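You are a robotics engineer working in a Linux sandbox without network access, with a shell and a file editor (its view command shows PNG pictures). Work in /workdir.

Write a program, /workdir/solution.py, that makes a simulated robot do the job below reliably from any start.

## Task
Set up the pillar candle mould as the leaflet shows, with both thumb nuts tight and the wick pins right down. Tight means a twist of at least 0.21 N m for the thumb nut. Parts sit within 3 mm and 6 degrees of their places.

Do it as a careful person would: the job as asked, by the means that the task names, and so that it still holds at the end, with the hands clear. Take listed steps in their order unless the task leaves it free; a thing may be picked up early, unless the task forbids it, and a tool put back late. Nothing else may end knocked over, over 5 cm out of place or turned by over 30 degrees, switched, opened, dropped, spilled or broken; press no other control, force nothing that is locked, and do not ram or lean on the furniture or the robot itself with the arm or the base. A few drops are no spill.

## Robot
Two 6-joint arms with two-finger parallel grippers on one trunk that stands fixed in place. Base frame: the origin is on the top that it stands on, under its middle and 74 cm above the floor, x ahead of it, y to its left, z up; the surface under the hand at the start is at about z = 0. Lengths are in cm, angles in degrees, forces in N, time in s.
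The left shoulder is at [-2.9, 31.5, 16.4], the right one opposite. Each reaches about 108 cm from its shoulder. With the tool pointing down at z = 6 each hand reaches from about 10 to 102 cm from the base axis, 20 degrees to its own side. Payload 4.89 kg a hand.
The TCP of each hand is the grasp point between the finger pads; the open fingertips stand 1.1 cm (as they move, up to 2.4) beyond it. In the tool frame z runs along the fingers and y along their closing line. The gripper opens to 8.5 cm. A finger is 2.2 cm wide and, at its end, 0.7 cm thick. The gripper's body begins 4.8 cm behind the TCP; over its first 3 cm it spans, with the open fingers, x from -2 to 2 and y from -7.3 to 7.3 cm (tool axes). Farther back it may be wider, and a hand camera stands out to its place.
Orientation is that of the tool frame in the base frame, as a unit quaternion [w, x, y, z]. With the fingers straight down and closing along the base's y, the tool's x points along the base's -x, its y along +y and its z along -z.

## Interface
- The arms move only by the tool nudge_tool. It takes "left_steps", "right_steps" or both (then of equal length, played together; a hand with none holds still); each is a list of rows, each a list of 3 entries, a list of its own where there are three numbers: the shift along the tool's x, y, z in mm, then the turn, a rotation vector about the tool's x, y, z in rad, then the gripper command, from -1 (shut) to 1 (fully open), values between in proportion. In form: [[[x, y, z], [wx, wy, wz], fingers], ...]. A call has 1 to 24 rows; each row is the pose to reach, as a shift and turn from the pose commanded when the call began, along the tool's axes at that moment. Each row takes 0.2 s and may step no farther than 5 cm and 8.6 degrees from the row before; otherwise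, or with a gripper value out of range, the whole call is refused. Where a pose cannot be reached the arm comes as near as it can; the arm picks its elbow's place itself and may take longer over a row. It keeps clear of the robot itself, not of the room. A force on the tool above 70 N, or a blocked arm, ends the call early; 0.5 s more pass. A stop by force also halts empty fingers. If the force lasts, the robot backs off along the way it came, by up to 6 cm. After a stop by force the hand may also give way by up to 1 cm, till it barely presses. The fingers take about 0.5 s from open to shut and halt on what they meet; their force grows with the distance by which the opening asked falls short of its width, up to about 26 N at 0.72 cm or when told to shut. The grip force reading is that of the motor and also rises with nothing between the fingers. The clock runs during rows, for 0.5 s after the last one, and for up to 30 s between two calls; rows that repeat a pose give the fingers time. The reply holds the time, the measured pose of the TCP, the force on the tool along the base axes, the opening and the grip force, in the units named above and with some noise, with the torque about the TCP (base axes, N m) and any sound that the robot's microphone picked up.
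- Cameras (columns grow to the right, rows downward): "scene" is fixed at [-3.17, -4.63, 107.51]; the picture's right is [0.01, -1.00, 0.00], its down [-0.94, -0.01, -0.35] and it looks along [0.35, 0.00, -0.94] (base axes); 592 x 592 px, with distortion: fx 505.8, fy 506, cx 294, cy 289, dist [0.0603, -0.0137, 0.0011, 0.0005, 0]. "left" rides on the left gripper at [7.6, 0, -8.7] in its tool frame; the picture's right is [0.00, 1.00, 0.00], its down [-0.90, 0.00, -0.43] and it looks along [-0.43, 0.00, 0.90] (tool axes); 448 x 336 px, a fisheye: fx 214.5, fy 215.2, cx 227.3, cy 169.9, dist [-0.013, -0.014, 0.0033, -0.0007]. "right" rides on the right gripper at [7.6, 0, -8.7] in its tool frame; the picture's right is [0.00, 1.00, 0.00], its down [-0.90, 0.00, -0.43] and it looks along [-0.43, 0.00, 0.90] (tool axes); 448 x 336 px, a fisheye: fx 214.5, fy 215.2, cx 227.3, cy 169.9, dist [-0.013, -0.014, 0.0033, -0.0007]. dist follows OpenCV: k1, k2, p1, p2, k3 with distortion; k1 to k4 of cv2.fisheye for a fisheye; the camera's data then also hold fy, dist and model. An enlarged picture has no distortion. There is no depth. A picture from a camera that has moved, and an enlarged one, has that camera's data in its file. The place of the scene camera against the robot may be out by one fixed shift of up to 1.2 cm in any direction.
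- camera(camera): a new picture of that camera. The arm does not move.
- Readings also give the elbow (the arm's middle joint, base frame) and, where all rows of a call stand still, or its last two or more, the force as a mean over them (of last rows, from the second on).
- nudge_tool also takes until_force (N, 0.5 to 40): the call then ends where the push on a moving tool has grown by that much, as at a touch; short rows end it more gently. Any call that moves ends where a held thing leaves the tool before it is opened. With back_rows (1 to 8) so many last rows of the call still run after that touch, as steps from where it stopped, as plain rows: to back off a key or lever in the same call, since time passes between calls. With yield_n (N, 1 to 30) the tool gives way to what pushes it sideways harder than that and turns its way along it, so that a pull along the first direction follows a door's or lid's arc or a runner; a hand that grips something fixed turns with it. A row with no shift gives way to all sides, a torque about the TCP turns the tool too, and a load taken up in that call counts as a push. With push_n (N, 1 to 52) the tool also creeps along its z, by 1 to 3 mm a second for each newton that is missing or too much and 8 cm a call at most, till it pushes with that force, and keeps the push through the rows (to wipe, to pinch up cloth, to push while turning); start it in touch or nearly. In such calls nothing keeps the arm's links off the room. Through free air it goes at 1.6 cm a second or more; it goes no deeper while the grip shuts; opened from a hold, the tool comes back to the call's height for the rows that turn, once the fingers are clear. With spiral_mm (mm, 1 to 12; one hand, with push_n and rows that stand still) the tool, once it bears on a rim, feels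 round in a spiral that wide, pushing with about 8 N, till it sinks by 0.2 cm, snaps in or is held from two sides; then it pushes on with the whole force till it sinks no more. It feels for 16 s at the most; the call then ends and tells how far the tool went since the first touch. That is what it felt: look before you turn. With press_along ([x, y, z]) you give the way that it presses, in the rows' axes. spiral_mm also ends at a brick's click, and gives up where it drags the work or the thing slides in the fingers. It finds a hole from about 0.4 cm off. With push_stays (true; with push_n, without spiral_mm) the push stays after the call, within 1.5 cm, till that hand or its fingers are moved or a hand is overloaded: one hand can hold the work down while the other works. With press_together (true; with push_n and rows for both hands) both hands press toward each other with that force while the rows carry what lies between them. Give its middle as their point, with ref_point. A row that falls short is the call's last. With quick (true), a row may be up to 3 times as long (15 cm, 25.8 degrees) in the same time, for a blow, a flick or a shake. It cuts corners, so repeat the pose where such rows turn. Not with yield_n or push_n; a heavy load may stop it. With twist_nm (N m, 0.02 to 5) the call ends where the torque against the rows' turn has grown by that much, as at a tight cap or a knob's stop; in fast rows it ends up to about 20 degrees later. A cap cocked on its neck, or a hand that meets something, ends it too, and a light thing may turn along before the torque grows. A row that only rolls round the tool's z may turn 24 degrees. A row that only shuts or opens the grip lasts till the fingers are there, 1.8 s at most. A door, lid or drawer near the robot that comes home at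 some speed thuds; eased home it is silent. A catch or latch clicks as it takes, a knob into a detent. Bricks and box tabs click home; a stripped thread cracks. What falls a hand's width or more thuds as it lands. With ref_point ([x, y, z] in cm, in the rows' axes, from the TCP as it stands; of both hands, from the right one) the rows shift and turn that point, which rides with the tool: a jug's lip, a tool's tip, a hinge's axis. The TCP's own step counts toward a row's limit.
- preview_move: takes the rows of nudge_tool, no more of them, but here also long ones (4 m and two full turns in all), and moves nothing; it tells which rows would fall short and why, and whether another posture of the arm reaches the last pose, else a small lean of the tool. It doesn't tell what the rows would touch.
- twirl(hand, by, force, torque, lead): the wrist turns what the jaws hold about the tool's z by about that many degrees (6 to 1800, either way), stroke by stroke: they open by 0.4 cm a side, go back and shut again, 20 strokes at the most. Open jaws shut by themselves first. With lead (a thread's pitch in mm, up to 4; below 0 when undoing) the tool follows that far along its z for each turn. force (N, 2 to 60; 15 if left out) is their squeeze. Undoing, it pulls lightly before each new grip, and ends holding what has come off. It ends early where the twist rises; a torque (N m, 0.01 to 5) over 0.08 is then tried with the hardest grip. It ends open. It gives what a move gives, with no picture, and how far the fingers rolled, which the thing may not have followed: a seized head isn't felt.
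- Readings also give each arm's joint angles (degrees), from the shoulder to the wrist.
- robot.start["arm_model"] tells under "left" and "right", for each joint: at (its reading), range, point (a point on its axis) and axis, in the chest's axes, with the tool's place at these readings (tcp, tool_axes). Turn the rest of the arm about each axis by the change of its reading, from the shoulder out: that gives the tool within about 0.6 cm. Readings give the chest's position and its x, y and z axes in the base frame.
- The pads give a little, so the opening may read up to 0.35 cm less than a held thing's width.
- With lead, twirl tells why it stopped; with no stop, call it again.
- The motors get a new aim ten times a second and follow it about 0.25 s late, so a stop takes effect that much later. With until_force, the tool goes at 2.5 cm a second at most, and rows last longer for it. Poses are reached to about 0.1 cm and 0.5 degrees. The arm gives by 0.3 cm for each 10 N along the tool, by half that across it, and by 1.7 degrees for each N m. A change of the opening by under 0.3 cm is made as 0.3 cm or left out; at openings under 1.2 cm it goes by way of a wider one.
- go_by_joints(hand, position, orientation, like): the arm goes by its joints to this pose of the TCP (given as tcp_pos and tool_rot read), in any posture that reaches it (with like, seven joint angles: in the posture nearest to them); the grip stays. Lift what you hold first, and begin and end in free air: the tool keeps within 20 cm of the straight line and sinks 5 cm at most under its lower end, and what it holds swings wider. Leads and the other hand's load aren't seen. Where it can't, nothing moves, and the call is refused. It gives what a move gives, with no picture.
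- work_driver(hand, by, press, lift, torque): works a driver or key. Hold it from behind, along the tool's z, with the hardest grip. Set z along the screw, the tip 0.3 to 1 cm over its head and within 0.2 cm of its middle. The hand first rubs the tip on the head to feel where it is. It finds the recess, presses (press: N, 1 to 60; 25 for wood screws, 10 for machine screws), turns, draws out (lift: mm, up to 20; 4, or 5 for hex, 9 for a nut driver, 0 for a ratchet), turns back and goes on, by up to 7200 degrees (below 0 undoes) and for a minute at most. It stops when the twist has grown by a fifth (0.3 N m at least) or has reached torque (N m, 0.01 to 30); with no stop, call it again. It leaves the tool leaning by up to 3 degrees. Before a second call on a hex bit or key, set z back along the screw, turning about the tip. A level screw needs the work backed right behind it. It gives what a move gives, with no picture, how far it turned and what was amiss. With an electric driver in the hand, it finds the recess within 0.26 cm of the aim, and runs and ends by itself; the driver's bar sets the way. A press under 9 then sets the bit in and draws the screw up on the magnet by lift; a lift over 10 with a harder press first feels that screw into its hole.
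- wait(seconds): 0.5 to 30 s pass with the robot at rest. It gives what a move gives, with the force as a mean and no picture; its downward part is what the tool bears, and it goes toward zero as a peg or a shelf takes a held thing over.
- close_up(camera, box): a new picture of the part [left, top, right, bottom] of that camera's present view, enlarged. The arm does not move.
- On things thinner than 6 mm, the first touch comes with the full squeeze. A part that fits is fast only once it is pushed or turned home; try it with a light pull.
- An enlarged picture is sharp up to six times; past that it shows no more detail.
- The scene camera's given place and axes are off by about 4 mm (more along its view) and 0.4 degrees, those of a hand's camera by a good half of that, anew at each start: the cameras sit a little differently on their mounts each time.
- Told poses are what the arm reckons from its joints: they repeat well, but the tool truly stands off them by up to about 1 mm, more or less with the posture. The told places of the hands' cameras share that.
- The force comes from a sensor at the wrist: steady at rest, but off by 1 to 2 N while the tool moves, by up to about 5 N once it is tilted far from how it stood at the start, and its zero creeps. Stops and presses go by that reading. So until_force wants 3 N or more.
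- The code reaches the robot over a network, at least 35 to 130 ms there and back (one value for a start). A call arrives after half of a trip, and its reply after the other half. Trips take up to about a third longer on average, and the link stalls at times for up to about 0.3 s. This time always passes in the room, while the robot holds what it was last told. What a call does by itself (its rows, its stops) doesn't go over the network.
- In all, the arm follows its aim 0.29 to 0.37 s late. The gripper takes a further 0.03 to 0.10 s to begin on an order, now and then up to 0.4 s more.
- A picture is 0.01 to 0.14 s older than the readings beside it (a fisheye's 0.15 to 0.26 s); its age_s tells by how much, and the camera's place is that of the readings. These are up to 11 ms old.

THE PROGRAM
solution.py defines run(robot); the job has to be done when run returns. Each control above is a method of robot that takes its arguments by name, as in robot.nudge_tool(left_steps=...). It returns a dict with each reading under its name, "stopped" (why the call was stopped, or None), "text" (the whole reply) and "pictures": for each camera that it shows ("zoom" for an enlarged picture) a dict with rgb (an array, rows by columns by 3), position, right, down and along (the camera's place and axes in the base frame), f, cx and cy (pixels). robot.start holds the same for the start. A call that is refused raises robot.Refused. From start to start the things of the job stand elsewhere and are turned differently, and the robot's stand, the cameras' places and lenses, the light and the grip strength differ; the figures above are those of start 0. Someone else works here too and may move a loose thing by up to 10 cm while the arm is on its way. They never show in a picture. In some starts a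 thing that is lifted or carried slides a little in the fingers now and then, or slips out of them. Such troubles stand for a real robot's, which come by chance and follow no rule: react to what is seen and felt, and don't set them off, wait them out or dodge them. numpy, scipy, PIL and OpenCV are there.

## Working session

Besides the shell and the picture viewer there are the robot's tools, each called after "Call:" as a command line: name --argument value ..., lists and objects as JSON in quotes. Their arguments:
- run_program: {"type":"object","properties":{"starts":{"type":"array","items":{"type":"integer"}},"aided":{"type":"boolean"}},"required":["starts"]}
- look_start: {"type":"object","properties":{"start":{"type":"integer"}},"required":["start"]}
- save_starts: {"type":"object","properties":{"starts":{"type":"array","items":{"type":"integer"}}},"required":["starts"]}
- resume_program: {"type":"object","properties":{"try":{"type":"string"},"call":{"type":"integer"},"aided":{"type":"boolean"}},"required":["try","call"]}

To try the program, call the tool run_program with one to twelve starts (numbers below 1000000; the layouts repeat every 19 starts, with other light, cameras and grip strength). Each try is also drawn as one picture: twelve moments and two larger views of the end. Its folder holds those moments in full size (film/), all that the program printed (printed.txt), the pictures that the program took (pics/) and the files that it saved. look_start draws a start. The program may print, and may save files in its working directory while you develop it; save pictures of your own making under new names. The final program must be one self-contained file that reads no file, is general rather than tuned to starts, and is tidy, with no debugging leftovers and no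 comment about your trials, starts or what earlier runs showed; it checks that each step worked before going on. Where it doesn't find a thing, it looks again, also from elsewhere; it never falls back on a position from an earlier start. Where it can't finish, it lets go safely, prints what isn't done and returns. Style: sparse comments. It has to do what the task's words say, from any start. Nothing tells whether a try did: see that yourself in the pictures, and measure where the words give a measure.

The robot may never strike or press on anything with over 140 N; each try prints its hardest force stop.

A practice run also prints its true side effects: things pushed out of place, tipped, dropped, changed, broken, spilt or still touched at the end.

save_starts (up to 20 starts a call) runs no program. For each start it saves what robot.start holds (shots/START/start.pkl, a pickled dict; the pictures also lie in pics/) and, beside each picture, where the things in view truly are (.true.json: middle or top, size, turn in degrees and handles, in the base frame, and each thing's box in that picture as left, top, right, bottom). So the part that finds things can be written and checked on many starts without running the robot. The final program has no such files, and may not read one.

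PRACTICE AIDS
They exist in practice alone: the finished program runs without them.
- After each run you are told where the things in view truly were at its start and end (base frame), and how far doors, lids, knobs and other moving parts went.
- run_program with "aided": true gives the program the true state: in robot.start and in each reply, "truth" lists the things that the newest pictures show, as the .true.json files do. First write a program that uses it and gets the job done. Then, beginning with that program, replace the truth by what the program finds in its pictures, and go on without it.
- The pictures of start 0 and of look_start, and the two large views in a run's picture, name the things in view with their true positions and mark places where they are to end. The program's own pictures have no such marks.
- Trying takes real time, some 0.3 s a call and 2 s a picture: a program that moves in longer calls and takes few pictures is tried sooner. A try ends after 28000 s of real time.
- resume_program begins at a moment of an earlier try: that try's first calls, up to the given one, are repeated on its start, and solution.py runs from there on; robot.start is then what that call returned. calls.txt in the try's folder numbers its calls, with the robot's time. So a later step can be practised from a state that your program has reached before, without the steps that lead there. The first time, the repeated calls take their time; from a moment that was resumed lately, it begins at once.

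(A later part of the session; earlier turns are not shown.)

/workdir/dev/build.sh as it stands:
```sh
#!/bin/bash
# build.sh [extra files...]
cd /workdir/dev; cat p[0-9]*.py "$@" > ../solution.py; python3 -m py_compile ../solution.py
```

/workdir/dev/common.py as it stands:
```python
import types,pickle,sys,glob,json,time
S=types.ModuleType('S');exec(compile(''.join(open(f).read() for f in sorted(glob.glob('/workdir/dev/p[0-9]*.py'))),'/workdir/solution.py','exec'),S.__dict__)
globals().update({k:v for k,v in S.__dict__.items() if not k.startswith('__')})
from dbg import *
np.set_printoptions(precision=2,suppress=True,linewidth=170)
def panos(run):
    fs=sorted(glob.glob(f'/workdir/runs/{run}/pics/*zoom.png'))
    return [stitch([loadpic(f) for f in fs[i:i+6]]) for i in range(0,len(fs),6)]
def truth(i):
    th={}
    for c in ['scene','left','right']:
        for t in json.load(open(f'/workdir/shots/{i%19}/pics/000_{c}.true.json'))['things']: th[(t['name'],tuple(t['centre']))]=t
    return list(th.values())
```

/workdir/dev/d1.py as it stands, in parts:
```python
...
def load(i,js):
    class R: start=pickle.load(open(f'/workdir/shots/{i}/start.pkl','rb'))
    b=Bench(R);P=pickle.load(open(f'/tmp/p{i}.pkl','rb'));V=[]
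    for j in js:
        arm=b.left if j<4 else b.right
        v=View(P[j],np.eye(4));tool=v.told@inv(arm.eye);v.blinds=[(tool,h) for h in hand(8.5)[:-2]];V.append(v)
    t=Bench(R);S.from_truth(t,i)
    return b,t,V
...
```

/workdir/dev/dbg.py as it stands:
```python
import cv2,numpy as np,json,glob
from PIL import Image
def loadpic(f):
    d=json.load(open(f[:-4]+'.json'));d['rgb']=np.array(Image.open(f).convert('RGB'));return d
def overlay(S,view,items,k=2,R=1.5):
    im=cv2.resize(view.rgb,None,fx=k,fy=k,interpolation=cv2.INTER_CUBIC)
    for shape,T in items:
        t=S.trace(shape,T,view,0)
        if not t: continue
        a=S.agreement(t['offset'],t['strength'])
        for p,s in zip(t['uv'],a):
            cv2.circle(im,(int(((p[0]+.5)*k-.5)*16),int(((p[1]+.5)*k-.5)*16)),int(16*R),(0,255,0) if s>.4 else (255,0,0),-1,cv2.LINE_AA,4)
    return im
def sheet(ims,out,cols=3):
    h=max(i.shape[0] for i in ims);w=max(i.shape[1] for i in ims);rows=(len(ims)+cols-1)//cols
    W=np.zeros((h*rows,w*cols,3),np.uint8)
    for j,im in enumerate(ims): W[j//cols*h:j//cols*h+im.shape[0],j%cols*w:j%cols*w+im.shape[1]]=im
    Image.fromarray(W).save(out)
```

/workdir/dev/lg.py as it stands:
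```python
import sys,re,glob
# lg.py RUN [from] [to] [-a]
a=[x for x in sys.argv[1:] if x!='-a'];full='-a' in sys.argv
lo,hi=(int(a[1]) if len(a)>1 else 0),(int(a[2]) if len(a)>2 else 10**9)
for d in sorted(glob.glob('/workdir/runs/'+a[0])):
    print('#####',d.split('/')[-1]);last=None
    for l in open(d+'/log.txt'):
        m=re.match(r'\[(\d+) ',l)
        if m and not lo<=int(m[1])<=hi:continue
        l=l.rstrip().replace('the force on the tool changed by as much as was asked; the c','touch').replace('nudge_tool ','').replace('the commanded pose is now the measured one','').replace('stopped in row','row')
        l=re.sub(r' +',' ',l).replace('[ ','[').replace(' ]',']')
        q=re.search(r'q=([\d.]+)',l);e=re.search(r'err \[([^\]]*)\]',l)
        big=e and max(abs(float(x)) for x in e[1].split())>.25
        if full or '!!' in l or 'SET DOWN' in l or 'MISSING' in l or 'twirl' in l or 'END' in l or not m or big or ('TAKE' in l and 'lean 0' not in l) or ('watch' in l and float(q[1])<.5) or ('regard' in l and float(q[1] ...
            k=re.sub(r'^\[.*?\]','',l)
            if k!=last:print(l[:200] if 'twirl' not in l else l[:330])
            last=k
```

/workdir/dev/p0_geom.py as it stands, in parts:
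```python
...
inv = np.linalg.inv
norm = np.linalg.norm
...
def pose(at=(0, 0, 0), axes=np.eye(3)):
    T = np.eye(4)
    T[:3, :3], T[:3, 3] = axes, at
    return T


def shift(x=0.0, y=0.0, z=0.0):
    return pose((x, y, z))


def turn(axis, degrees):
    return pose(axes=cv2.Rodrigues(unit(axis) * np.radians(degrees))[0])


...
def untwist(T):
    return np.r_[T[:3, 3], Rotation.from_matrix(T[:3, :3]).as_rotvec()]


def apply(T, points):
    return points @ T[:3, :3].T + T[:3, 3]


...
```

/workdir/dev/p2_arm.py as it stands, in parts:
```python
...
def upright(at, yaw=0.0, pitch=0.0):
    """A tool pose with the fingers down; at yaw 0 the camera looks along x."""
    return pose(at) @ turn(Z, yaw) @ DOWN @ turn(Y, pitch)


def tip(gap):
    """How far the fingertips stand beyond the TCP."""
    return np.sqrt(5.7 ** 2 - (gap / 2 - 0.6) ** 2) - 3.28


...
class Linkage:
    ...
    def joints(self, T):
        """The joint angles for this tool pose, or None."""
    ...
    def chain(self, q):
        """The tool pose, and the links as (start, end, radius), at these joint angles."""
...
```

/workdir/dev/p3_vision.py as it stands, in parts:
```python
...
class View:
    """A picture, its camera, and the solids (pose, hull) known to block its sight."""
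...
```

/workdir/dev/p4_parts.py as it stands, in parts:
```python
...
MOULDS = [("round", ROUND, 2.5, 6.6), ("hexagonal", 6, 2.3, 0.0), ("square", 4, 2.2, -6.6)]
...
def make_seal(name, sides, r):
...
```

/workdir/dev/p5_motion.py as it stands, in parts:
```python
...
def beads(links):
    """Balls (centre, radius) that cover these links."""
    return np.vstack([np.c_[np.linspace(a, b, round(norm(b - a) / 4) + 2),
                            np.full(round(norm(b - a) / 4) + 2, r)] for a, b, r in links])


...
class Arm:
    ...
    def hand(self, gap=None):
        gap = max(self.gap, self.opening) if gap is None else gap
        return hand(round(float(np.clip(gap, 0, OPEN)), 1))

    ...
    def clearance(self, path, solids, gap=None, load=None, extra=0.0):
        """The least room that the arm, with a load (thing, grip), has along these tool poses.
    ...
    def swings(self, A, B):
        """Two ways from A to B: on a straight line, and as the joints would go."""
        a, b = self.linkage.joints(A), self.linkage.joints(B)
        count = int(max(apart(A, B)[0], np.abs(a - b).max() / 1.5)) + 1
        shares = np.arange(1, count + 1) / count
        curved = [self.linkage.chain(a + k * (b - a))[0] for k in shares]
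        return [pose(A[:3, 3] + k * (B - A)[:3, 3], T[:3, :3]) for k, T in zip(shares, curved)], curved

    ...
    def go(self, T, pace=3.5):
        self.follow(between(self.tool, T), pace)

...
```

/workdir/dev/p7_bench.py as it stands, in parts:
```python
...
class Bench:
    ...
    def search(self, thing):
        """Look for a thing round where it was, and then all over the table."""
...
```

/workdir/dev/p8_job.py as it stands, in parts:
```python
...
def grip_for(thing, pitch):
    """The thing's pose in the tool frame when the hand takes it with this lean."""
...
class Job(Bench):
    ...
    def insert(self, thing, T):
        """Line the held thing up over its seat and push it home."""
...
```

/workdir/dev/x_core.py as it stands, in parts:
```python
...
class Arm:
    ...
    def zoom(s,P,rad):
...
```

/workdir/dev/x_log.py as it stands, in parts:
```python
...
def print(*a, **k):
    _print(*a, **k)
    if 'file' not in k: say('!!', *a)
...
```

```bash
cd /workdir; python3 dev/lg.py '016_start69' | cut -c1-175 | head -90
```

```text
##### 016_start69
[78 98s] TAKE left round tube (23.14,39.59,1.42) y-23 t0.0 lean 20
[101 117s] SET DOWN round tube
[112 130s] TAKE left round seal (17.38,27.32,0.21) y120 t0.0 lean 10
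[125 140s] !! placing the round seal: no room round the round seal
[127 143s] TAKE left round seal (17.41,27.35,0.14) y130 t0.0 lean 10
[149 160s] !! placing the round seal: the round seal is not in the hand
[186 189s] TAKE left round seal (17.93,27.83,0.21) y141 t0.0 lean 10
[210 216s] !! placing the round seal: the round seal is not in the hand
[247 244s] TAKE left round seal (17.90,27.84,0.23) y160 t0.0 lean 10
[261 260s] !! placing the round seal: no room round the round seal
[263 263s] TAKE left round seal (17.93,27.87,0.15) y150 t0.0 lean 10
[276 278s] !! placing the round seal: the round seal is not in the hand
[314 308s] TAKE left round seal (18.11,28.29,0.18) y-31 t0.0 lean 20
[331 339s] #25 regard round seal (41.39,-1.50,3.78) y-156 t0.7 q=0.75 gap 4.0 dg [-0.08 0.05 0. -0.31 -0.21 0.11] err [0. -0.1 0.26] tt1
[357 362s] #30 watch hexagonal seal (38.27,21.73,1.69) y17 t0.0 q=0.84 mv [0.29 0.03] err [-0.03 -0.07 0.27] tt0
[370 367s] #31 watch hexagonal seal (38.24,21.70,1.69) y17 t0.0 q=0.85 mv [0.3 0.04] err [-0.06 -0.1 0.27] tt0
[402 396s] #37 watch hexagonal seal (35.35,1.48,1.50) y-27 t0.4 q=0.84 mv [0.11 0.43] err [-0.06 -0.01 0.28] tt0
[418 405s] #39 watch square seal (46.09,28.49,1.68) y26 t0.0 q=0.87 mv [0.28 0.05] err [-0.01 -0.11 0.26] tt0
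[427 420s] !! FORCED DROP square seal (35.01,12.43,7.16) y-9 t0.4
[428 421s] !! placing the square seal: the square seal is not in the hand
[465 446s] TAKE left square seal (37.80,19.69,3.33) y144 t180.0 lean 135
[488 471s] SET DOWN square seal
[500 490s] TAKE left square seal (44.08,11.94,1.75) y-90 t180.0 lean 120
[523 509s] SET DOWN square seal
[534 525s] #53 watch square seal (29.61,-14.34,1.87) y-122 t179.9 q=0.47 mv [0.53 2.42] err [-0.49 -0.54 -1.41] tt168
[552 549s] TAKE right square seal (29.61,-14.34,1.87) y-122 t179.9 lean 120
[555 555s] #54 watch square seal (29.87,-13.83,1.72) y-121 t179.9 q=0.59 mv [0.57 1.2] err [-0.24 -0.03 -1.56] tt168
[568 561s] #55 watch square seal (29.70,-13.93,1.77) y-123 t180.0 q=0.41 mv [0.2 1.4] err [-0.4 -0.13 -1.51] tt168
[570 564s] !! placing the square seal: the fingers met something by the square seal
[605 584s] identify clamp bar (34.41,-17.32,2.91) y4 t1.7 q=0.80 err [-0.09 -0.01 0.31] tt0
[605 584s] identify wick pin (37.37,-33.10,1.90) y-0 t3.6 q=0.71 err [-0.11 -0.29 0.29] tt2
[605 584s] identify wick pin (31.04,-32.85,1.80) y-1 t0.0 q=0.73 err [-0.26 0.05 0.2] tt2
[606 619s] !! DRAG left square seal False None
[606 619s] !! DRAG right square seal False None
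[606 619s] !! placing the square seal: the hands can't get at the square seal
[642 645s] identify square seal (30.01,-13.62,3.54) y60 t169.1 q=0.80 err [-0.09 0.01 0.27] tt168
[642 645s] TAKE right square seal (30.01,-13.62,3.54) y-120 t169.1 lean 135
[655 656s] !! placing the square seal: no room round the square seal
[670 673s] #61 watch clamp bar (34.44,-17.33,2.86) y4 t1.6 q=0.78 mv [0.03 0.08] err [-0.06 -0.02 0.26] tt0
[673 677s] SET DOWN clamp bar
[680 685s] !! placing the square seal: no free place for the clamp bar
[732 738s] SET DOWN clamp bar
[739 746s] !! placing the square seal: no free place for the clamp bar
[775 769s] identify clamp bar (34.43,-17.47,3.23) y3 t17.3 q=0.71 err [-0.06 0.01 0.32] tt22
[779 786s] #69 watch clamp bar (34.44,-17.57,3.20) y3 t16.5 q=0.69 mv [0.11 0.77] err [-0.05 -0.09 0.28] tt22
[783 789s] #70 watch clamp bar (34.45,-17.58,3.18) y3 t16.7 q=0.67 mv [0.02 0.27] err [-0.04 -0.09 0.26] tt22
[791 799s] SET DOWN clamp bar
[794 800s] #72 regard clamp bar (34.49,-17.61,4.68) y3 t18.0 q=0.75 gap 2.01 dg [0.06 -0.02 0.08 0.7 0.31 -0.21] err [-0.01 -0.13 0.26] tt21
[798 807s] !! placing the square seal: no free place for the clamp bar
[834 830s] identify clamp bar (34.51,-17.54,3.19) y3 t16.5 q=0.72 err [-0.09 -0.05 0.27] tt21
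[834 830s] TAKE right square seal (30.16,-13.64,3.03) y151 t166.5 lean 135
[837 849s] !! placing the square seal: no room round the square seal
[839 851s] TAKE right square seal (29.95,-13.92,3.26) y-120 t179.5 lean 120
[852 871s] SET DOWN square seal
[854 872s] #78 regard square seal (30.10,-13.81,6.72) y-120 t179.1 q=0.86 gap 4.2 dg [-0.12 0.08 -0.12 -0.12 0.51 0.13] err [-0.01 0.28 0.04] tt179
[858 881s] !! placing the square seal: no free place for the square seal
[894 906s] TAKE right square seal (30.06,-14.02,3.38) y-120 t180.0 lean 120
[907 931s] SET DOWN square seal
[913 941s] !! placing the square seal: no free place for the square seal
[914 944s] !! Not done: placing the square seal, placing the round tube, placing the hexagonal tube, placing the square tube, placing the clamp bar, placing the thumb nut, set
[914 944s] END real 1306 cpu 170
```

```bash
cd /workdir; python3 dev/lg.py '016_start65' | cut -c1-175 | head -70
```

```text
##### 016_start65
[34 17s] identify mould base (26.48,-7.01,-0.09) y-15 t0.0 q=0.46 err [0.38 0.39 -0.15] tt0
[34 17s] identify tube board (31.08,20.73,-0.48) y-0 t0.0 q=0.66 err [0.28 0.23 -0.48] tt0
[72 70s] TAKE left round tube (13.75,26.68,-0.11) y-78 t0.0 lean 20
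[75 92s] #2 watch round tube (13.71,26.63,-0.27) y-78 t0.0 q=0.78 mv [0.27 0.02] err [0.11 0.03 -0.32] tt0
[88 96s] #3 watch round tube (13.72,26.62,-0.24) y-78 t0.0 q=0.79 mv [0.24 0.02] err [0.13 0.01 -0.29] tt0
[92 102s] #4 watch round tube (13.72,26.60,-0.22) y-78 t0.2 q=0.75 mv [0.22 0.17] err [0.12 -0.01 -0.27] tt0
[95 106s] SET DOWN round tube
[154 158s] TAKE left hexagonal seal (24.69,33.10,1.18) y-13 t26.5 lean 20
[188 191s] !! FORCED DROP hexagonal seal (26.19,-7.36,1.90) y-14 t0.1
[189 193s] !! placing the hexagonal seal: the hexagonal seal is not in the hand
[214 206s] identify hexagonal seal (26.38,-6.97,3.18) y45 t180.0 q=0.74 err [0.18 0.43 0.2] tt0
[214 206s] TAKE left hexagonal seal (26.38,-6.97,3.18) y-135 t180.0 lean 120
[218 223s] #22 watch hexagonal seal (26.49,-7.12,3.02) y-134 t179.9 q=0.79 mv [0.23 0.22] err [0.29 0.28 0.04] tt0
[231 228s] #23 watch hexagonal seal (26.67,-6.89,3.26) y-135 t180.0 q=0.46 mv [0.31 0.17] err [0.47 0.51 0.28] tt0
[238 236s] SET DOWN hexagonal seal
[240 238s] #25 regard hexagonal seal (26.21,-7.52,3.77) y-134 t179.7 q=0.86 gap 3.67 dg [0.27 -0.03 0.48 0.29 -0.19 -0.69] err [0.12 0.08 -0.41] tt1
[243 246s] #26 regard hexagonal seal (26.07,4.09,3.26) y150 t179.7 q=0.82 gap 3.67 dg [0.01 0.11 0.01 -0.2 0.11 0.] err [0.17 -0.01 -0.42] tt1
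[249 253s] TAKE left hexagonal seal (26.10,3.94,1.56) y150 t180.0 lean 120
[269 267s] #30 watch hexagonal seal (26.00,3.97,1.39) y150 t180.0 q=0.68 mv [0.4 0.06] err [0.1 -0.03 -0.39] tt0
[272 271s] SET DOWN hexagonal seal
[274 272s] #31 regard hexagonal seal (25.77,4.18,2.07) y148 t169.4 q=0.72 gap 4.01 dg [0.3 0.01 0.75 -1.98 10.48 1.89] err [-0.25 0.19 -1.09] tt1
[274 272s] !! placing the hexagonal seal: no free place for the hexagonal seal
[276 275s] SET DOWN hexagonal seal
[278 276s] #32 regard hexagonal seal (25.76,4.20,3.47) y148 t167.2 q=0.69 gap 4.01 dg [0. 0.01 0.11 -0.9 1.98 -0.26] err [-0.18 0.24 -1.19] tt1
[281 284s] #33 regard hexagonal seal (24.02,-18.01,3.31) y152 t177.1 q=0.74 gap 4.01 dg [-0.01 0.02 -0.03 2.8 0.19 -2.31] err [-0.01 -0.04 -1.27] tt13
[287 291s] #34 watch hexagonal seal (24.24,-18.05,1.24) y149 t180.0 q=0.68 mv [0.57 0.54] err [0.14 0.05 -0.54] tt0
[309 353s] !! DRAG left hexagonal seal True [24.76 -21.01 0.36]
[467 509s] #53 watch round tube (36.04,47.96,-0.21) y40 t0.1 q=0.66 mv [0.22 0.06] err [0.15 0.06 -0.26] tt0
[480 514s] #54 watch round tube (36.02,47.99,-0.21) y40 t0.1 q=0.62 mv [0.21 0.09] err [0.13 0.09 -0.26] tt0
[489 528s] !! sound ['heard: thud']
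[489 528s] !! FORCED DROP round tube (41.65,40.36,13.16) y23 t0.2
[490 529s] !! placing the round tube: the round tube is not in the hand
[530 562s] #57 watch round tube (40.57,43.02,-0.21) y20 t0.1 q=0.61 mv [0.22 0.09] err [0.18 0.02 -0.26] tt0
[543 566s] #58 watch round tube (40.56,43.02,-0.23) y20 t0.1 q=0.58 mv [0.24 0.14] err [0.17 0.02 -0.28] tt0
[582 602s] #64 watch round tube (32.72,-9.05,1.48) y-45 t0.3 q=0.60 mv [0.12 0.35] err [0.14 -0.07 -0.27] tt0
[776 767s] TAKE right thumb nut (23.91,-37.54,1.33) y46 t0.0 lean 10
[944 914s] #130 watch wick pin (26.30,-7.39,1.77) y36 t0.6 q=0.70 mv [0.75 0.61] err [0.04 -0.02 0.27] tt0
[962 929s] TAKE right wick pin (26.77,-44.96,1.55) y-10 t0.0 lean 10
[987 954s] !! sound ['heard: thud']
[987 954s] !! FORCED DROP wick pin (22.74,-22.08,16.20) y23 t0.6
[988 956s] !! setting the square tube's wick pin: the wick pin is not in the hand
[1026 989s] !! DRAG left wick pin False None
[1030 1005s] !! DRAG right wick pin True [17.82 -17.1 0.52]
[1065 1036s] !! DRAG left wick pin False None
[1069 1051s] !! DRAG right wick pin True [17.86 -17.06 0.53]
[1104 1082s] !! DRAG left wick pin False None
[1108 1098s] !! DRAG right wick pin True [17.86 -17.05 0.52]
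[1143 1129s] !! DRAG left wick pin False None
[1147 1145s] !! DRAG right wick pin True [18.01 -17.15 0.42]
[1182 1175s] !! DRAG left wick pin False None
[1186 1192s] !! DRAG right wick pin True [17.98 -17.13 0.44]
[1221 1222s] !! DRAG left wick pin False None
[1225 1239s] !! DRAG right wick pin True [17.85 -17.05 0.55]
[1260 1269s] !! DRAG left wick pin False None
[1264 1285s] !! DRAG right wick pin True [17.87 -17.04 0.54]
[1299 1316s] !! DRAG left wick pin False None
[1303 1332s] !! DRAG right wick pin True [17.86 -17.05 0.57]
[1338 1362s] !! DRAG left wick pin False None
[1342 1378s] !! DRAG right wick pin True [17.84 -17.04 0.57]
[1377 1408s] !! DRAG left wick pin False None
[1381 1425s] !! DRAG right wick pin True [17.86 -17.06 0.53]
[1416 1455s] !! DRAG left wick pin False None
[1420 1472s] !! DRAG right wick pin True [17.86 -17.08 0.53]
[1421 1476s] !! Not done: setting the square tube's wick pin.
[1421 1476s] END real 1972 cpu 242
```

```bash
cd /workdir; python3 dev/lg.py '016_start65' 985 1110 -a | cut -c1-200; python3 dev/lg.py '016_start65' 285 350 -a | cut -c1-200;  python3 dev/lg.py '016_start69' 110 330 -a | cut -c1-180
```

```text
##### 016_start65
[987 954s] !! sound ['heard: thud']
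[987 954s] {} -> | {'heard': 'thud'} [22.72, -22.04, 28.52] [0.3, 0.0, 0.1] 2.35
[987 954s] !! FORCED DROP wick pin (22.74,-22.08,16.20) y23 t0.6
[988 956s] !! setting the square tube's wick pin: the wick pin is not in the hand
[1025 980s] identify wick pin (21.16,-24.22,0.35) y-73 t88.2 q=0.66 err [0.01 0.03 0.02] tt87
[1025 980s] #137 identified cpu 2 []
[1026 989s] !! DRAG left wick pin False None
[1029 1004s] {'push_n': 5} -> | [13.36, -18.47, 2.84] [0.8, -0.4, 0.3] 0.0
[1030 1005s] !! DRAG right wick pin True [17.82 -17.1 0.52]
[1064 1028s] identify wick pin (21.20,-24.18,0.30) y-73 t87.7 q=0.65 err [0.06 0.07 0.03] tt87
[1064 1028s] #138 identified cpu 2 []
[1065 1036s] !! DRAG left wick pin False None
[1068 1050s] {'push_n': 5} -> | [13.38, -18.52, 2.9] [-0.6, -0.5, 0.1] 0.0
[1069 1051s] !! DRAG right wick pin True [17.86 -17.06 0.53]
[1103 1074s] identify wick pin (21.20,-24.18,0.29) y-73 t87.6 q=0.66 err [0.05 0.08 0.02] tt87
[1103 1074s] #139 identified cpu 2 []
[1104 1082s] !! DRAG left wick pin False None
[1107 1097s] {'push_n': 5} -> | [13.35, -18.51, 2.86] [0.2, -0.2, 0.4] 0.0
[1108 1098s] !! DRAG right wick pin True [17.86 -17.05 0.52]
##### 016_start65
[287 291s] #34 watch hexagonal seal (24.24,-18.05,1.24) y149 t180.0 q=0.68 mv [0.57 0.54] err [0.14 0.05 -0.54] tt0
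[303 314s] calibrated right [0.07 0.04 0.47 0. 0.07 0.04] (26.30,-7.38,-0.06) y-14 t0.1 err [0.1 0.02 -0.12] tt0
[307 350s] {'until_force': 4} -> row 12 (left hand): the force on the tool changed by as much as was asked; the | [24.15, -18.06, 4.22] [-1.2, -1.2, -0.9] 0.0
[308 352s] {'push_n': 5} -> | [24.68, -20.88, 4.13] [-2.3, 4.1, 6.6] 0.0
[309 353s] !! DRAG left hexagonal seal True [24.76 -21.01 0.36]
[332 370s] identify hexagonal seal (24.94,-20.86,0.04) y28 t0.0 q=0.71 err [0.14 0.04 0.02] tt0
[332 370s] #35 identified cpu 1 []
[333 376s] TAKE right hexagonal seal (24.94,-20.86,0.04) y28 t0.0 lean 0
[336 380s] #36 watch hexagonal seal (24.86,-20.89,0.06) y28 t0.0 q=0.91 mv [0.1 0.36] err [0.06 0.01 0.04] tt0
[349 385s] #37 watch hexagonal seal (24.89,-20.89,0.08) y28 t0.0 q=0.86 mv [0.09 0.05] err [0.09 0.01 0.06] tt0
##### 016_start69
[112 130s] #7 watch round tube (34.00,49.92,0.10) y-30 t0.0 q=0.79 mv [0.13 0.02] err [0. -0.08 0.05] tt0
[112 130s] TAKE left round seal (17.38,27.32,0.21) y120 t0.0 lean 10
[115 138s] #8 watch round seal (17.41,27.35,0.14) y120 t0.0 q=0.85 mv [0.15 0.03] err [0.01 -0.05 0.12] tt0
[125 140s] !! placing the round seal: no room round the round seal
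[127 143s] TAKE left round seal (17.41,27.35,0.14) y130 t0.0 lean 10
[130 147s] #9 watch round seal (17.39,27.34,0.16) y130 t0.0 q=0.87 mv [0.16 0.02] err [-0.01 -0.06 0.14] tt0
[143 152s] #10 watch round seal (17.41,27.35,0.17) y130 t0.0 q=0.84 mv [0.17 0.02] err [0.01 -0.05 0.15] tt0
[147 158s] #11 watch round seal (17.44,27.35,0.19) y130 t0.0 q=0.84 mv [0.19 0.02] err [0.04 -0.05 0.17] tt0
[149 160s] !! placing the round seal: the round seal is not in the hand
[186 189s] identify round seal (17.93,27.83,0.21) y1 t0.0 q=0.82 err [0.03 -0.07 0.19] tt0
[186 189s] #12 identified cpu 1 []
[186 189s] TAKE left round seal (17.93,27.83,0.21) y141 t0.0 lean 10
[190 202s] #13 watch round seal (17.94,27.82,0.13) y141 t0.0 q=0.89 mv [0.13 0.03] err [0.04 -0.08 0.11] tt0
[203 207s] #14 watch round seal (17.96,27.84,0.14) y141 t0.0 q=0.87 mv [0.15 0.02] err [0.06 -0.06 0.12] tt0
[207 213s] #15 watch round seal (17.98,27.84,0.19) y141 t0.0 q=0.84 mv [0.19 0.02] err [0.08 -0.06 0.17] tt0
[209 215s] {} -> row 2 (left hand): the force on the tool passed its limit at 70 N (the readings | [18.2, 27.6, 4.32] [-1.2, -1.1, -0.3] 0.71
[210 216s] !! placing the round seal: the round seal is not in the hand
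[247 244s] identify round seal (17.90,27.84,0.23) y0 t0.0 q=0.84 err [0. -0.06 0.21] tt0
[247 244s] #16 identified cpu 1 []
[247 244s] TAKE left round seal (17.90,27.84,0.23) y160 t0.0 lean 10
[251 258s] #17 watch round seal (17.93,27.87,0.15) y160 t0.0 q=0.87 mv [0.15 0.03] err [0.04 -0.03 0.13] tt0
[261 260s] !! placing the round seal: no room round the round seal
[263 263s] TAKE left round seal (17.93,27.87,0.15) y150 t0.0 lean 10
[266 266s] #18 watch round seal (17.91,27.87,0.12) y150 t0.0 q=0.87 mv [0.12 0.03] err [0.01 -0.03 0.1] tt0
[269 269s] #19 watch round seal (17.94,27.85,0.16) y150 t0.0 q=0.87 mv [0.17 0.02] err [0.04 -0.05 0.14] tt0
[273 275s] #20 watch round seal (17.96,27.86,0.19) y150 t0.0 q=0.82 mv [0.19 0.02] err [0.06 -0.04 0.17] tt0
[275 277s] {} -> row 2 (left hand): the force on the tool passed its limit at 70 N (the readings | [18.31, 27.69, 4.31] [-1.3, -1.6, 2.7] 0.48
[276 278s] !! placing the round seal: the round seal is not in the hand
[314 308s] identify round seal (18.11,28.29,0.18) y-1 t0.0 q=0.84 err [0.01 -0.11 0.16] tt0
[314 308s] #21 identified cpu 1 []
[314 308s] TAKE left round seal (18.11,28.29,0.18) y-31 t0.0 lean 20
[317 316s] #22 watch round seal (18.15,28.27,0.11) y-31 t0.0 q=0.78 mv [0.12 0.01] err [0.05 -0.13 0.09] tt0
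[320 319s] #23 watch round seal (18.14,28.27,0.17) y-31 t0.0 q=0.80 mv [0.17 0.02] err [0.04 -0.13 0.15] tt0
[324 325s] #24 watch round seal (18.15,28.30,0.21) y-31 t0.0 q=0.81 mv [0.21 0.01] err [0.05 -0.1 0.19] tt0
[329 338s] INSERT round seal (41.31,-1.49,1.37) y-156 t0.0
```

```bash
cd /workdir; cat dev/vs.py; ls runs/016_start69/film | head -20; grep -n "calibrated\|tube board" runs/016_start69/log.txt | cut -c1-200; python3 dev/vs.py 016_start69 420 9 11 15 20 24; sed -n 140,150p runs/016_start69/calls.txt | cut -c1-250
```

```text
import sys,glob
sys.path.insert(0,'/workdir/dev')
from dbg import *
run=glob.glob('/workdir/runs/'+sys.argv[1])[-1];ims=[]
H=int(sys.argv[2])
for n in sys.argv[3:]:
    for f in sorted(glob.glob(f'{run}/v{int(n):03d}_*.jpg')):
        im=np.array(Image.open(f));k=H/max(im.shape[:2]);im=cv2.resize(im,None,fx=k,fy=k,interpolation=cv2.INTER_AREA);cv2.putText(im,n,(4,18),0,.6,(255,255,0),2);ims.append(im)
sheet(ims,'/tmp/a.png',min(len(ims),max(1,1400//H)))
00_0s.png
01_44s.png
02_97s.png
03_137s.png
04_177s.png
05_245s.png
06_307s.png
07_424s.png
08_522s.png
09_727s.png
10_849s.png
11_944s.png
4:[34 16s]   identify tube board (35.59,30.71,0.08) y-0 t0.0 q=0.50 err [-0.21  0.21  0.08] tt0
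5:[52 54s] calibrated left [ 0.09 -0.04 -0.02  0.36 -0.08 -0.06] (35.39,1.43,0.17) y-26 t0.0 err [-0.01 -0.07  0.11] tt0
105:[552 549s] calibrated right [-0.18 -0.11  0.15  0.03 -0.23 -0.09] (35.33,1.48,0.21) y-26 t0.1 err [-0.08 -0.01  0.15] tt0
140 149.3 s close_up
141 151.1 s nudge_tool
142 152.1 s wait
143 152.2 s close_up
144 153.5 s nudge_tool
145 156.5 s nudge_tool
146 157.6 s wait
147 157.7 s close_up
148 158.8 s nudge_tool
149 160.3 s nudge_tool
150 161.4 s wait
```

View /tmp/a.png

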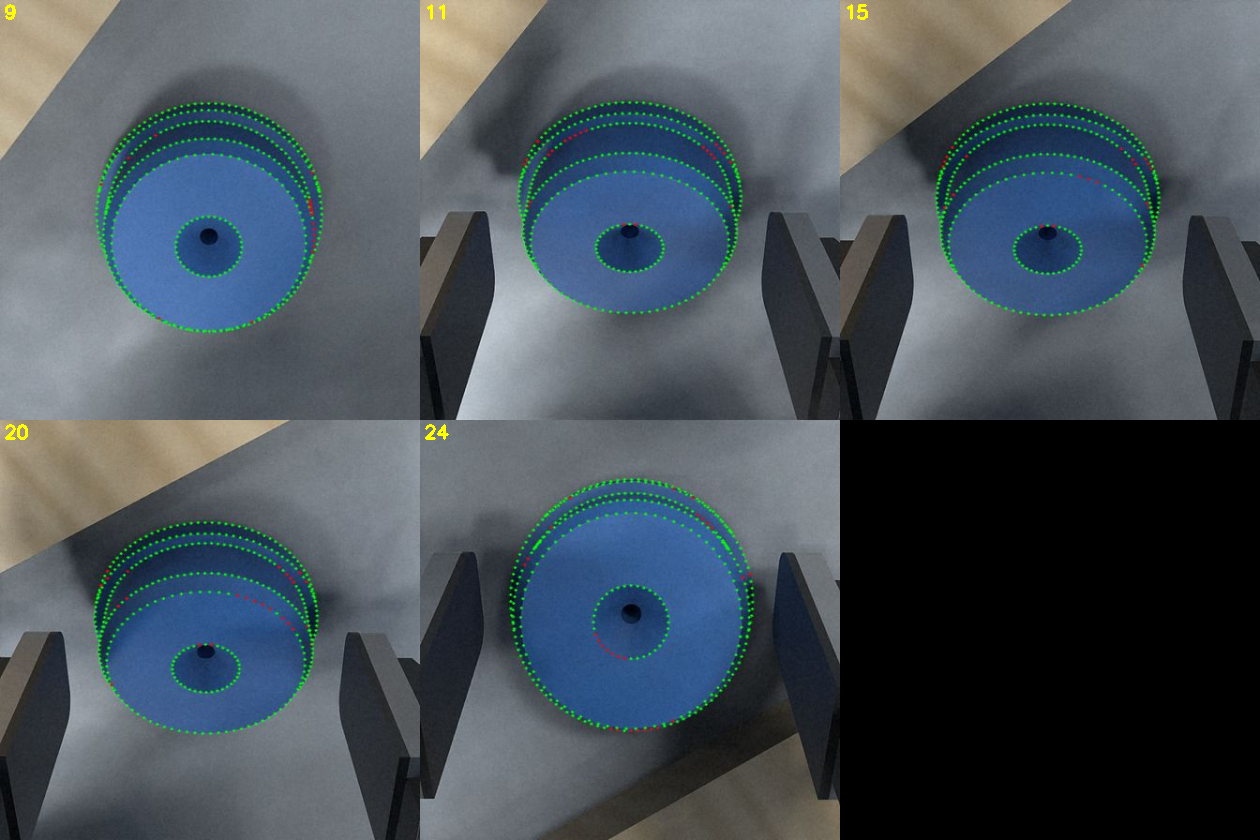

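```bash
cd /workdir; ls runs/016_start69/pics | sed -n 1,6p; ls runs/016_start69/pics | wc -l; cat dev/dbg.py | head -30; cat > /tmp/q.py <<'E'
import sys; sys.path.insert(0,'/workdir/dev')
from common import *
st=pickle.load(open('/workdir/shots/12/start.pkl','rb'))
class R: start=st
a=Arm(R,'left')
for n,c in [(147,(17.4,27.4,0)),(207,(17.9,27.9,0)),(324,(18.1,28.4,0))]:
    f=glob.glob(f'/workdir/runs/016_start69/pics/{n:03d}_*zoom.png')
    if not f: print('none',n);continue
    v=View(loadpic(f[0]),np.eye(4));print(v.told, v.picture['cx'],v.picture['cy'],v.f)
    tool=v.told@inv(a.eye);print(n,'tool',tool[:3,3],tool[:3,2],'seal in tool',apply(inv(tool),np.add(c,[0,0,.85])))
E
python3 /tmp/q.py
```

```text
000_left.json
000_left.png
000_right.json
000_right.png
000_scene.json
000_scene.png
1084
import cv2,numpy as np,json,glob
from PIL import Image
def loadpic(f):
    d=json.load(open(f[:-4]+'.json'));d['rgb']=np.array(Image.open(f).convert('RGB'));return d
def overlay(S,view,items,k=2,R=1.5):
    im=cv2.resize(view.rgb,None,fx=k,fy=k,interpolation=cv2.INTER_CUBIC)
    for shape,T in items:
        t=S.trace(shape,T,view,0)
        if not t: continue
        a=S.agreement(t['offset'],t['strength'])
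        for p,s in zip(t['uv'],a):
            cv2.circle(im,(int(((p[0]+.5)*k-.5)*16),int(((p[1]+.5)*k-.5)*16)),int(16*R),(0,255,0) if s>.4 else (255,0,0),-1,cv2.LINE_AA,4)
    return im
def sheet(ims,out,cols=3):
    h=max(i.shape[0] for i in ims);w=max(i.shape[1] for i in ims);rows=(len(ims)+cols-1)//cols
    W=np.zeros((h*rows,w*cols,3),np.uint8)
    for j,im in enumerate(ims): W[j//cols*h:j//cols*h+im.shape[0],j%cols*w:j%cols*w+im.shape[1]]=im
    Image.fromarray(W).save(out)
[[-0.77 -0.52 -0.37 23.72]
 [-0.64  0.63  0.44 19.63]
 [ 0.    0.58 -0.81 22.35]
 [ 0.    0.    0.    1.  ]] 231.2 441.1 1128.1
147 tool [17.95 26.52 14.99] [-0.11  0.13 -0.99] seal in tool [ 1.4  -0.17 14.1 ]
[[ 0.94 -0.31 -0.15 26.47]
 [-0.34 -0.85 -0.4  26.23]
 [-0.    0.43 -0.9  34.85]
 [ 0.    0.    0.    1.  ]] -89.2 52.8 440.6
207 tool [23.88 19.13 26.02] [ 0.  0. -1.] seal in tool [ 6.09 -8.57 25.22]
[[-0.87 -0.45 -0.22 28.68]
 [-0.5   0.78  0.37 13.35]
 [ 0.    0.43 -0.9  34.75]
 [ 0.    0.    0.    1.  ]] 224.8 543.0 533.9
324 tool [24.88 19.92 25.95] [-0. -0. -1.] seal in tool [-10.76   1.6   25.09]
```

```bash
cd /workdir; cat > /tmp/q.py <<'E'
import sys; sys.path.insert(0,'/workdir/dev')
from common import *
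st=pickle.load(open('/workdir/shots/12/start.pkl','rb'))
class R: start=st
a=Arm(R,'left')
calls=[l.split() for l in open('/workdir/runs/016_start69/calls.txt')]
zs=sorted(glob.glob('/workdir/runs/016_start69/pics/*zoom.png'));cl=[int(c[0]) for c in calls if c[-1]=='close_up'];print(len(zs),len(cl))
for n,c in [(143,(17.4,27.4,0)),(147,(17.4,27.4,0)),(207,(17.9,27.9,0)),(324,(18.1,28.4,0))]:
    v=View(loadpic(zs[cl.index(n)]),np.eye(4))
    tool=v.told@inv(a.eye);print(n,zs[cl.index(n)][-14:],'tool',tool[:3,3],tool[:3,2],'seal in tool',apply(inv(tool),np.add(c,[0,0,.85])),'tip',tip(5.7))
E
python3 /tmp/q.py; grep -h "push_n\|until" runs/016_start69/log.txt | head -5 | cut -c1-200
```

```text
539 539
143 s/160_zoom.png tool [18.01 26.63  8.01] [-0.11  0.13 -0.98] seal in tool [ 0.27 -0.05  7.23] tip 1.9571270750288279
147 s/165_zoom.png tool [17.62 27.16  3.7 ] [-0.11  0.13 -0.98] seal in tool [0.17 0.01 2.87] tip 1.9571270750288279
207 s/230_zoom.png tool [18.16 27.67  3.73] [-0.14  0.1  -0.99] seal in tool [ 0.15 -0.03  2.89] tip 1.9571270750288279
324 s/355_zoom.png tool [18.32 28.15  3.06] [-0.3   0.17 -0.94] seal in tool [-0.47  0.11  2.18] tip 1.9571270750288279
[108 126s]     nudge_tool {'until_force': 4} -> stopped in row 5 (left hand): the force on the tool changed by as much as was asked; the c |   [34.19, 49.9, 7.9] [-0.7, 0.8, 1.3] 5.0
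[348 347s]     nudge_tool {'until_force': 6} -> stopped in row 5 (left hand): the force on the tool changed by as much as was asked; the c |   [41.07, -1.52, 4.42] [-0.7, 0.1, 0.7] 4.0
[349 349s]     nudge_tool {'push_n': 15} ->  |   [41.07, -1.52, 4.41] [-3.8, 3.2, 15.4] 4.05
[397 389s]     nudge_tool {'until_force': 6} -> stopped in row 5 (left hand): the force on the tool changed by as much as was asked; the c |   [35.3, 1.54, 4.3] [-0.2, -0.5, 1.2] 3.43
[398 391s]     nudge_tool {'push_n': 15} ->  |   [35.32, 1.53, 4.29] [-5.9, 5.2, 17.8] 3.49
```

```bash
cd /workdir/dev; cat > x7.py <<'E'


def run(robot):
    import pickle
    arm = Arm(robot, 'left'); rng = np.random.default_rng(0); out = []
    arm.go(upright((34, 20, 25)))
    poses = [upright((17.55, 27.25, 3.0), 0) ]
    poses = []
    for yaw in range(0, 360, 30):
        for p in (10, -10, 20):
            poses.append(pose((17.4, 27.4, 0.15)) @ turn(Z, yaw) @ inv(grip_for(make_seal(*MOULDS[0][:3]), p)))
    while len(poses) < 420:
        r, a = rng.uniform(13, 26), rng.uniform(-1.0, 1.0)
        d = rng.uniform(0, 360)
        T = pose((-2.9 + r * np.cos(a), 31.5 + r * np.sin(a), rng.uniform(2.5, 12))) @ turn(turn(Z, d)[:3, 0], rng.uniform(0, 45)) @ upright((0, 0, 0), rng.uniform(0, 360))
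        if -0.9 < arm.clearance([T], [], 5.7) < 1.5: poses.append(T)
    for i, T in enumerate(poses):
        c = arm.clearance([T], [], 5.7)
        if not np.isfinite(c): continue
        way = [shift(z=25 - T[2, 3]) @ T, T]
        mid = arm.swings(arm.tool, way[0])[1] if arm.linkage.joints(way[0]) is not None else []
        rows = mid[::max(1, len(mid) // 8)][-10:] + way
        steps = [untwist(inv(arm.tool) @ P) for P in rows]
        try:
            r = robot.preview_move(left_steps=[[(d[:3] * 10).tolist(), d[3:].tolist(), 0.35] for d in steps])
            out.append((T, c, len(rows), {k: v for k, v in r.items() if k != 'pictures'}))
        except robot.Refused as e: out.append((T, c, 0, dict(text=str(e))))
    pickle.dump(out, open('prev.pkl', 'wb'))
E
./build.sh x7.py
```

```text
(no output)
```

Call:
run_program --starts '[12]' --aided true

```text
start 12: the program ran to its end; ended at 46 s after 392 calls; force stops 0; side effects: none; picture: runs/017_start12/film.png
truly, at the start (base frame, cm): mould base middle [35.4, 1.5, 6.2], turned 154.0 degrees; round seal middle [17.4, 27.4, 0.9], turned -37.0 degrees; round mould tube middle [23.3, 39.4, 5.7], turned 173.0 degrees; wick pin middle [31.3, -32.8, 7.2], turned -87.0 degrees; hexagonal seal middle [38.3, 21.8, 2.3], turned 77.0 degrees; hexagonal mould tube middle [34.6, 35.6, 5.7], turned -123.0 degrees; wick pin middle [37.3, -32.5, 7.2], turned -87.0 degrees; square seal middle [46.1, 28.6, 2.3], turned 26.0 degrees; square mould tube middle [47.5, 49.1, 2.2], turned 113.0 degrees; wick pin middle [43.3, -32.1, 7.2], turned -87.0 degrees; clamp bar middle [34.5, -17.2, 3.0], turned 3.0 degrees; thumb nut middle [28.0, -25.6, 2.2], turned 93.0 degrees; thumb nut middle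 [37.9, -25.0, 2.2], turned 93.0 degrees; mould leaflet middle [62.0, 4.2, 13.3], turned -90.0 degrees; napkin middle [35.8, -51.8, 1.6], its own corners [[33.5, -56.1, 0.1], [28.0, -50.7, 0.4], [31.9, -40.3, 2.9], [45.5, -58.1, 0.1]], 34% lying open; clamp board middle [35.0, -25.2, 2.5], turned -87.0 degrees
truly, at the end (base frame, cm): mould base middle [35.4, 1.5, 6.2], turned 154.0 degrees; round seal middle [17.4, 27.4, 0.9], turned -37.0 degrees; round mould tube middle [23.3, 39.4, 5.7], turned 173.0 degrees; wick pin middle [31.3, -32.8, 7.2], turned -87.0 degrees; hexagonal seal middle [38.3, 21.8, 2.3], turned 77.0 degrees; hexagonal mould tube middle [34.6, 35.6, 5.7], turned -123.0 degrees; wick pin middle [37.3, -32.5, 7.2], turned -87.0 degrees; square seal middle [46.1, 28.6, 2.3], turned 26.0 degrees; square mould tube middle [47.5, 49.1, 2.2], turned 113.0 degrees; wick pin middle [43.3, -32.1, 7.2], turned -87.0 degrees; clamp bar middle [34.5, -17.2, 3.0], turned 3.0 degrees; thumb nut middle [28.0, -25.6, 2.2], turned 93.0 degrees; thumb nut middle [37.9, -25.0, 2.2], turned 93.0 degrees; tube board middle [35.8, 30.5, 0.7], turned -90.0 degrees; napkin middle [35.8, -51.8, 1.6], its own corners [[33.5, -56.1, 0.1], [28.0, -50.7, 0.4], [31.9, -40.3, 2.9], [45.5, -58.1, 0.1]], 34% lying open; mould leaflet middle [62.0, 4.2, 13.3], turned -90.0 degrees
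```

```bash
cd /workdir; cat > /tmp/q.py <<'E'
import sys; sys.path.insert(0,'/workdir/dev')
from common import *
import re,collections
out=pickle.load(open('/workdir/runs/017_start12/prev.pkl','rb'))
print(len(out),out[0][3].keys())
print(out[0][3]['text'][:600])
C=collections.Counter(re.sub(r'[-\d.]+','#',o[3]['text'])[:230] for o in out)
for k,v in C.most_common(12):print(v,repr(k))
E
python3 /tmp/q.py
```

```text
391 dict_keys(['stopped', 'text', 'left hand would fall short', 'truth'])
left hand would fall short: row 12 (row 12: the arm would meet the robot's body; short by 7.1 cm and 0.0 degrees; no clear posture reaches the last pose from here; it does with the tool turned by [0.0, 15.0, 0.0] degrees about the base axes)
162 'every row is in reach'
160 "left hand would fall short: row # (row #: the arm would meet the robot's body; short by # cm and # degrees; no clear posture reaches the last pose from here; it does with the tool turned by [#, #, #] degrees about the base axes)"
53 "left hand would fall short: row # (row #: the arm would meet the robot's body; short by # cm and # degrees; another posture of the arm reaches the last pose)"
3 "left hand would fall short: row # (row #: the arm would meet the robot's body; short by # cm and # degrees; no clear posture reaches the last pose from here)"
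3 'left hand would fall short: row #, #, # (row #: joint # at its end (# is at the shoulder); short by # cm and # degrees; no clear posture reaches the last pose from here; it does with the tool turned by [#, #, #] degrees about the '
3 "left hand would fall short: row #, # (row #: the arm would meet the robot's body; short by # cm and # degrees; no clear posture reaches the last pose from here; it does with the tool turned by [#, #, #] degrees about the base axes"
2 'left hand would fall short: row #, # (row #: joint # at its end (# is at the shoulder); short by # cm and # degrees; no clear posture reaches the last pose from here; it does with the tool turned by [#, #, #] degrees about the bas'
2 'left hand would fall short: row #, # (row #: joint # at its end (# is at the shoulder); short by # cm and # degrees; another posture of the arm reaches the last pose)'
2 'left hand would fall short: row #, #, # (row #: joint # at its end (# is at the shoulder); short by # cm and # degrees; another posture of the arm reaches the last pose)'
1 'left hand would fall short: row #, #, #, # (row #: joint # at its end (# is at the shoulder); short by # cm and # degrees; another posture of the arm reaches the last pose)'
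```

```bash
cd /workdir; cat > /tmp/q.py <<'E'
import sys; sys.path.insert(0,'/workdir/dev')
from common import *
import re,collections
out=pickle.load(open('/workdir/runs/017_start12/prev.pkl','rb'))
st=pickle.load(open('/workdir/shots/12/start.pkl','rb'))
class R: start=st
a=Arm(R,'left')
print([o[3]['left hand would fall short'] for o in out[:4]], out[0][3]['stopped'])
rows=[]
for T,c,n,r in out:
    bad='body' in r['text'];
    if 'joint' in r['text']: continue
    q=a.linkage.joints(T);links=a.linkage.chain(q)[1];H=a.hand(5.7)
    fr=np.array([T@pose(h.centre) for h in H]);hv=np.array([h.half for h in H])
    d=[]
    for L in links[:5]:
        own=beads([L]);local=(own[:,:3]-fr[:,None,:3,3])@fr[:,:3,:3]
        d.append((norm(np.maximum(np.abs(local)-hv[:,None],0),axis=2)-own[:,3]).min())
    w=[]
    for L in links[:3]:
        own=beads([L]);o2=beads(links[5:]);w.append((norm(own[:,None,:3]-o2[:,:3],axis=2)-own[:,3,None]-o2[:,3]).min())
    m=re.search(r'short by ([\d.]+)',r['text'])
    rows.append([bad,c,*d,*w,float(m[1]) if m else 0,q[2],q[1]])
rows=np.array(rows);np.save('/tmp/rows.npy',rows)
for lo in np.arange(-1,1.6,.25):
    s=(rows[:,1]>=lo)&(rows[:,1]<lo+.25);print(lo,s.sum(),rows[s,0].sum())
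print(rows[:36].round(1))
E
python3 /tmp/q.py
```

```text
Traceback (most recent call last):
  File "/tmp/q.py", line 8, in <module>
    print([o[3]['left hand would fall short'] for o in out[:4]], out[0][3]['stopped'])
           ~~~~^^^^^^^^^^^^^^^^^^^^^^^^^^^^^^
KeyError: 'left hand would fall short'
```

```bash
cd /workdir; sed -i '8d' /tmp/q.py; python3 /tmp/q.py
```

```text
-1.0 18 17.0
-0.75 40 38.0
-0.5 38 35.0
-0.25 39 33.0
0.0 41 25.0
0.25 40 24.0
0.5 37 12.0
0.75 36 10.0
1.0 45 12.0
1.25 41 9.0
1.5 1 1.0
[[  1.   -1.1   6.4  -2.3   0.3  38.6   8.7   5.4   3.1   3.6   7.1 156.3 -26. ]
 [  1.   -2.6   4.4  -4.5  -1.7  37.3  10.    2.9   1.    1.5  19.7 160.  -37.4]
 [  1.    1.7   7.4   2.    4.5  40.9   8.1   2.9   0.5   1.2   1.  159.9 -32.7]
 [  0.    2.6   6.    4.    6.8  40.5   5.4   4.9   2.1   2.8   0.  157.  -20.3]
 [  0.    1.8   5.2   2.1   7.1  40.    6.5   6.7   4.1   4.6   0.  154.3 -18.9]
 [  1.   -1.1   3.5  -2.3   0.9  39.8   8.1   2.9   0.5   1.2   7.8 159.9 -32.7]
 [  0.    0.4   5.3  -0.    3.   39.2   7.8   6.8   4.3   4.8   0.  154.1 -20.5]
 [  1.    1.4   3.6   2.1   5.6  40.4   5.9   7.    4.6   5.1   1.2 153.8 -17.6]
 [  1.   -0.9   6.5  -1.9   0.7  37.9  10.9   5.7   3.6   4.3   9.2 155.8 -58.4]
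 [  1.    1.3   5.3   1.4   4.1  38.7   9.6   8.9   6.7   6.9  12.  151.1 -18.7]
 [  0.    0.4   5.4   0.1   3.1  40.5   6.9   3.6   1.3   1.9   0.  158.8 -52. ]
 [  1.   -0.9   7.3  -1.9   0.7  38.1  11.3   9.    5.5   7.3  13.7 150.9 -33.3]
 [  1.    0.9   7.4   0.7   3.3  38.5  10.1   9.8   6.1   7.9  16.8 149.8 -18.2]
 [  0.    1.3   6.8   5.2  10.   39.3   3.4   4.8   1.9   2.6   0.  157.1 -26.3]
 [  0.    0.4   7.2  -0.    2.6  39.8   8.8   6.3   3.8   4.4   0.  154.9 -48.4]
 [  1.   -0.4   1.4  -1.2   2.3  39.7   7.3   3.6   1.5   2.1  18.9 158.8 -25. ]
 [  0.    0.7   5.9   0.5   3.1  38.9   7.2   8.5   6.5   6.7   0.  151.6 -43.8]
 [  1.    0.    6.9  -0.6   2.   37.3  12.1   7.1   4.    5.7   8.4 153.8 -28.2]
 [  1.    1.1  10.    1.    3.6  40.   10.    9.    6.8   6.9  14.6 151.  -14.1]
 [  0.    0.7   6.9   0.5   3.1  40.3   8.3   8.1   5.9   6.2   0.  152.2 -50.9]
 [  1.    0.1   9.9  -0.4   2.3  38.1  11.5  10.4   7.6   8.4   4.3 148.9 -37.8]
 [  1.    0.1   6.3  -0.4   2.2  39.7   8.2   6.    3.6   4.1   0.7 155.3 -35.1]
 [  0.    0.6   8.9   7.3  11.6  39.6   2.4   5.6   2.4   3.2   0.  156.  -23.7]
 [  1.    0.9   2.9   1.8   6.   39.7   4.4   7.7   5.3   5.7   3.  152.9 -14.1]
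 [  1.    0.1   5.4  -0.5   2.3  40.   11.9   2.9   0.9   1.5  14.  159.9 -20.5]
 [  0.    1.2   3.4   1.2   5.2  38.8   5.3   9.7   7.7   7.7   0.  149.9 -32.6]
 [  1.    0.    1.5  -0.1   3.4  36.    7.7  13.3   9.1  11.    9.1 144.6 -19. ]
 [  1.    0.6   9.3   0.3   2.9  39.7   9.4   8.7   6.5   6.7   4.8 151.4 -33.6]
 [  1.   -0.5   3.1  -1.3   2.8  37.9   9.1  10.9   6.2   8.8   9.3 148.1 -33.9]
 [  1.   -0.4   1.4  -1.2   2.5  38.7   7.1   6.6   3.9   5.2   1.1 154.4 -58.9]
 [  1.    0.3   7.4  -0.1   2.6  38.5  11.    9.9   6.8   8.   13.2 149.6 -27.3]
 [  1.   -0.7   5.5  -1.7   0.9  38.2   9.    7.3   3.6   5.9  14.1 153.4 -43. ]
 [  0.    0.8   6.4   4.    8.8  37.    2.7  13.2  10.9  10.5   0.  144.8 -19.3]
 [  1.   -0.6   7.5  -1.5   1.2  38.9   9.5   5.4   3.1   3.7   2.  156.2 -55.1]
 [  0.    0.5   8.1   0.1   2.7  38.3   8.7   8.6   6.3   6.5   0.  151.5 -43.1]
 [  1.   -0.3  11.4  -1.1   1.7  37.8  11.4   8.6   5.6   6.9   4.  151.6 -28. ]]
```

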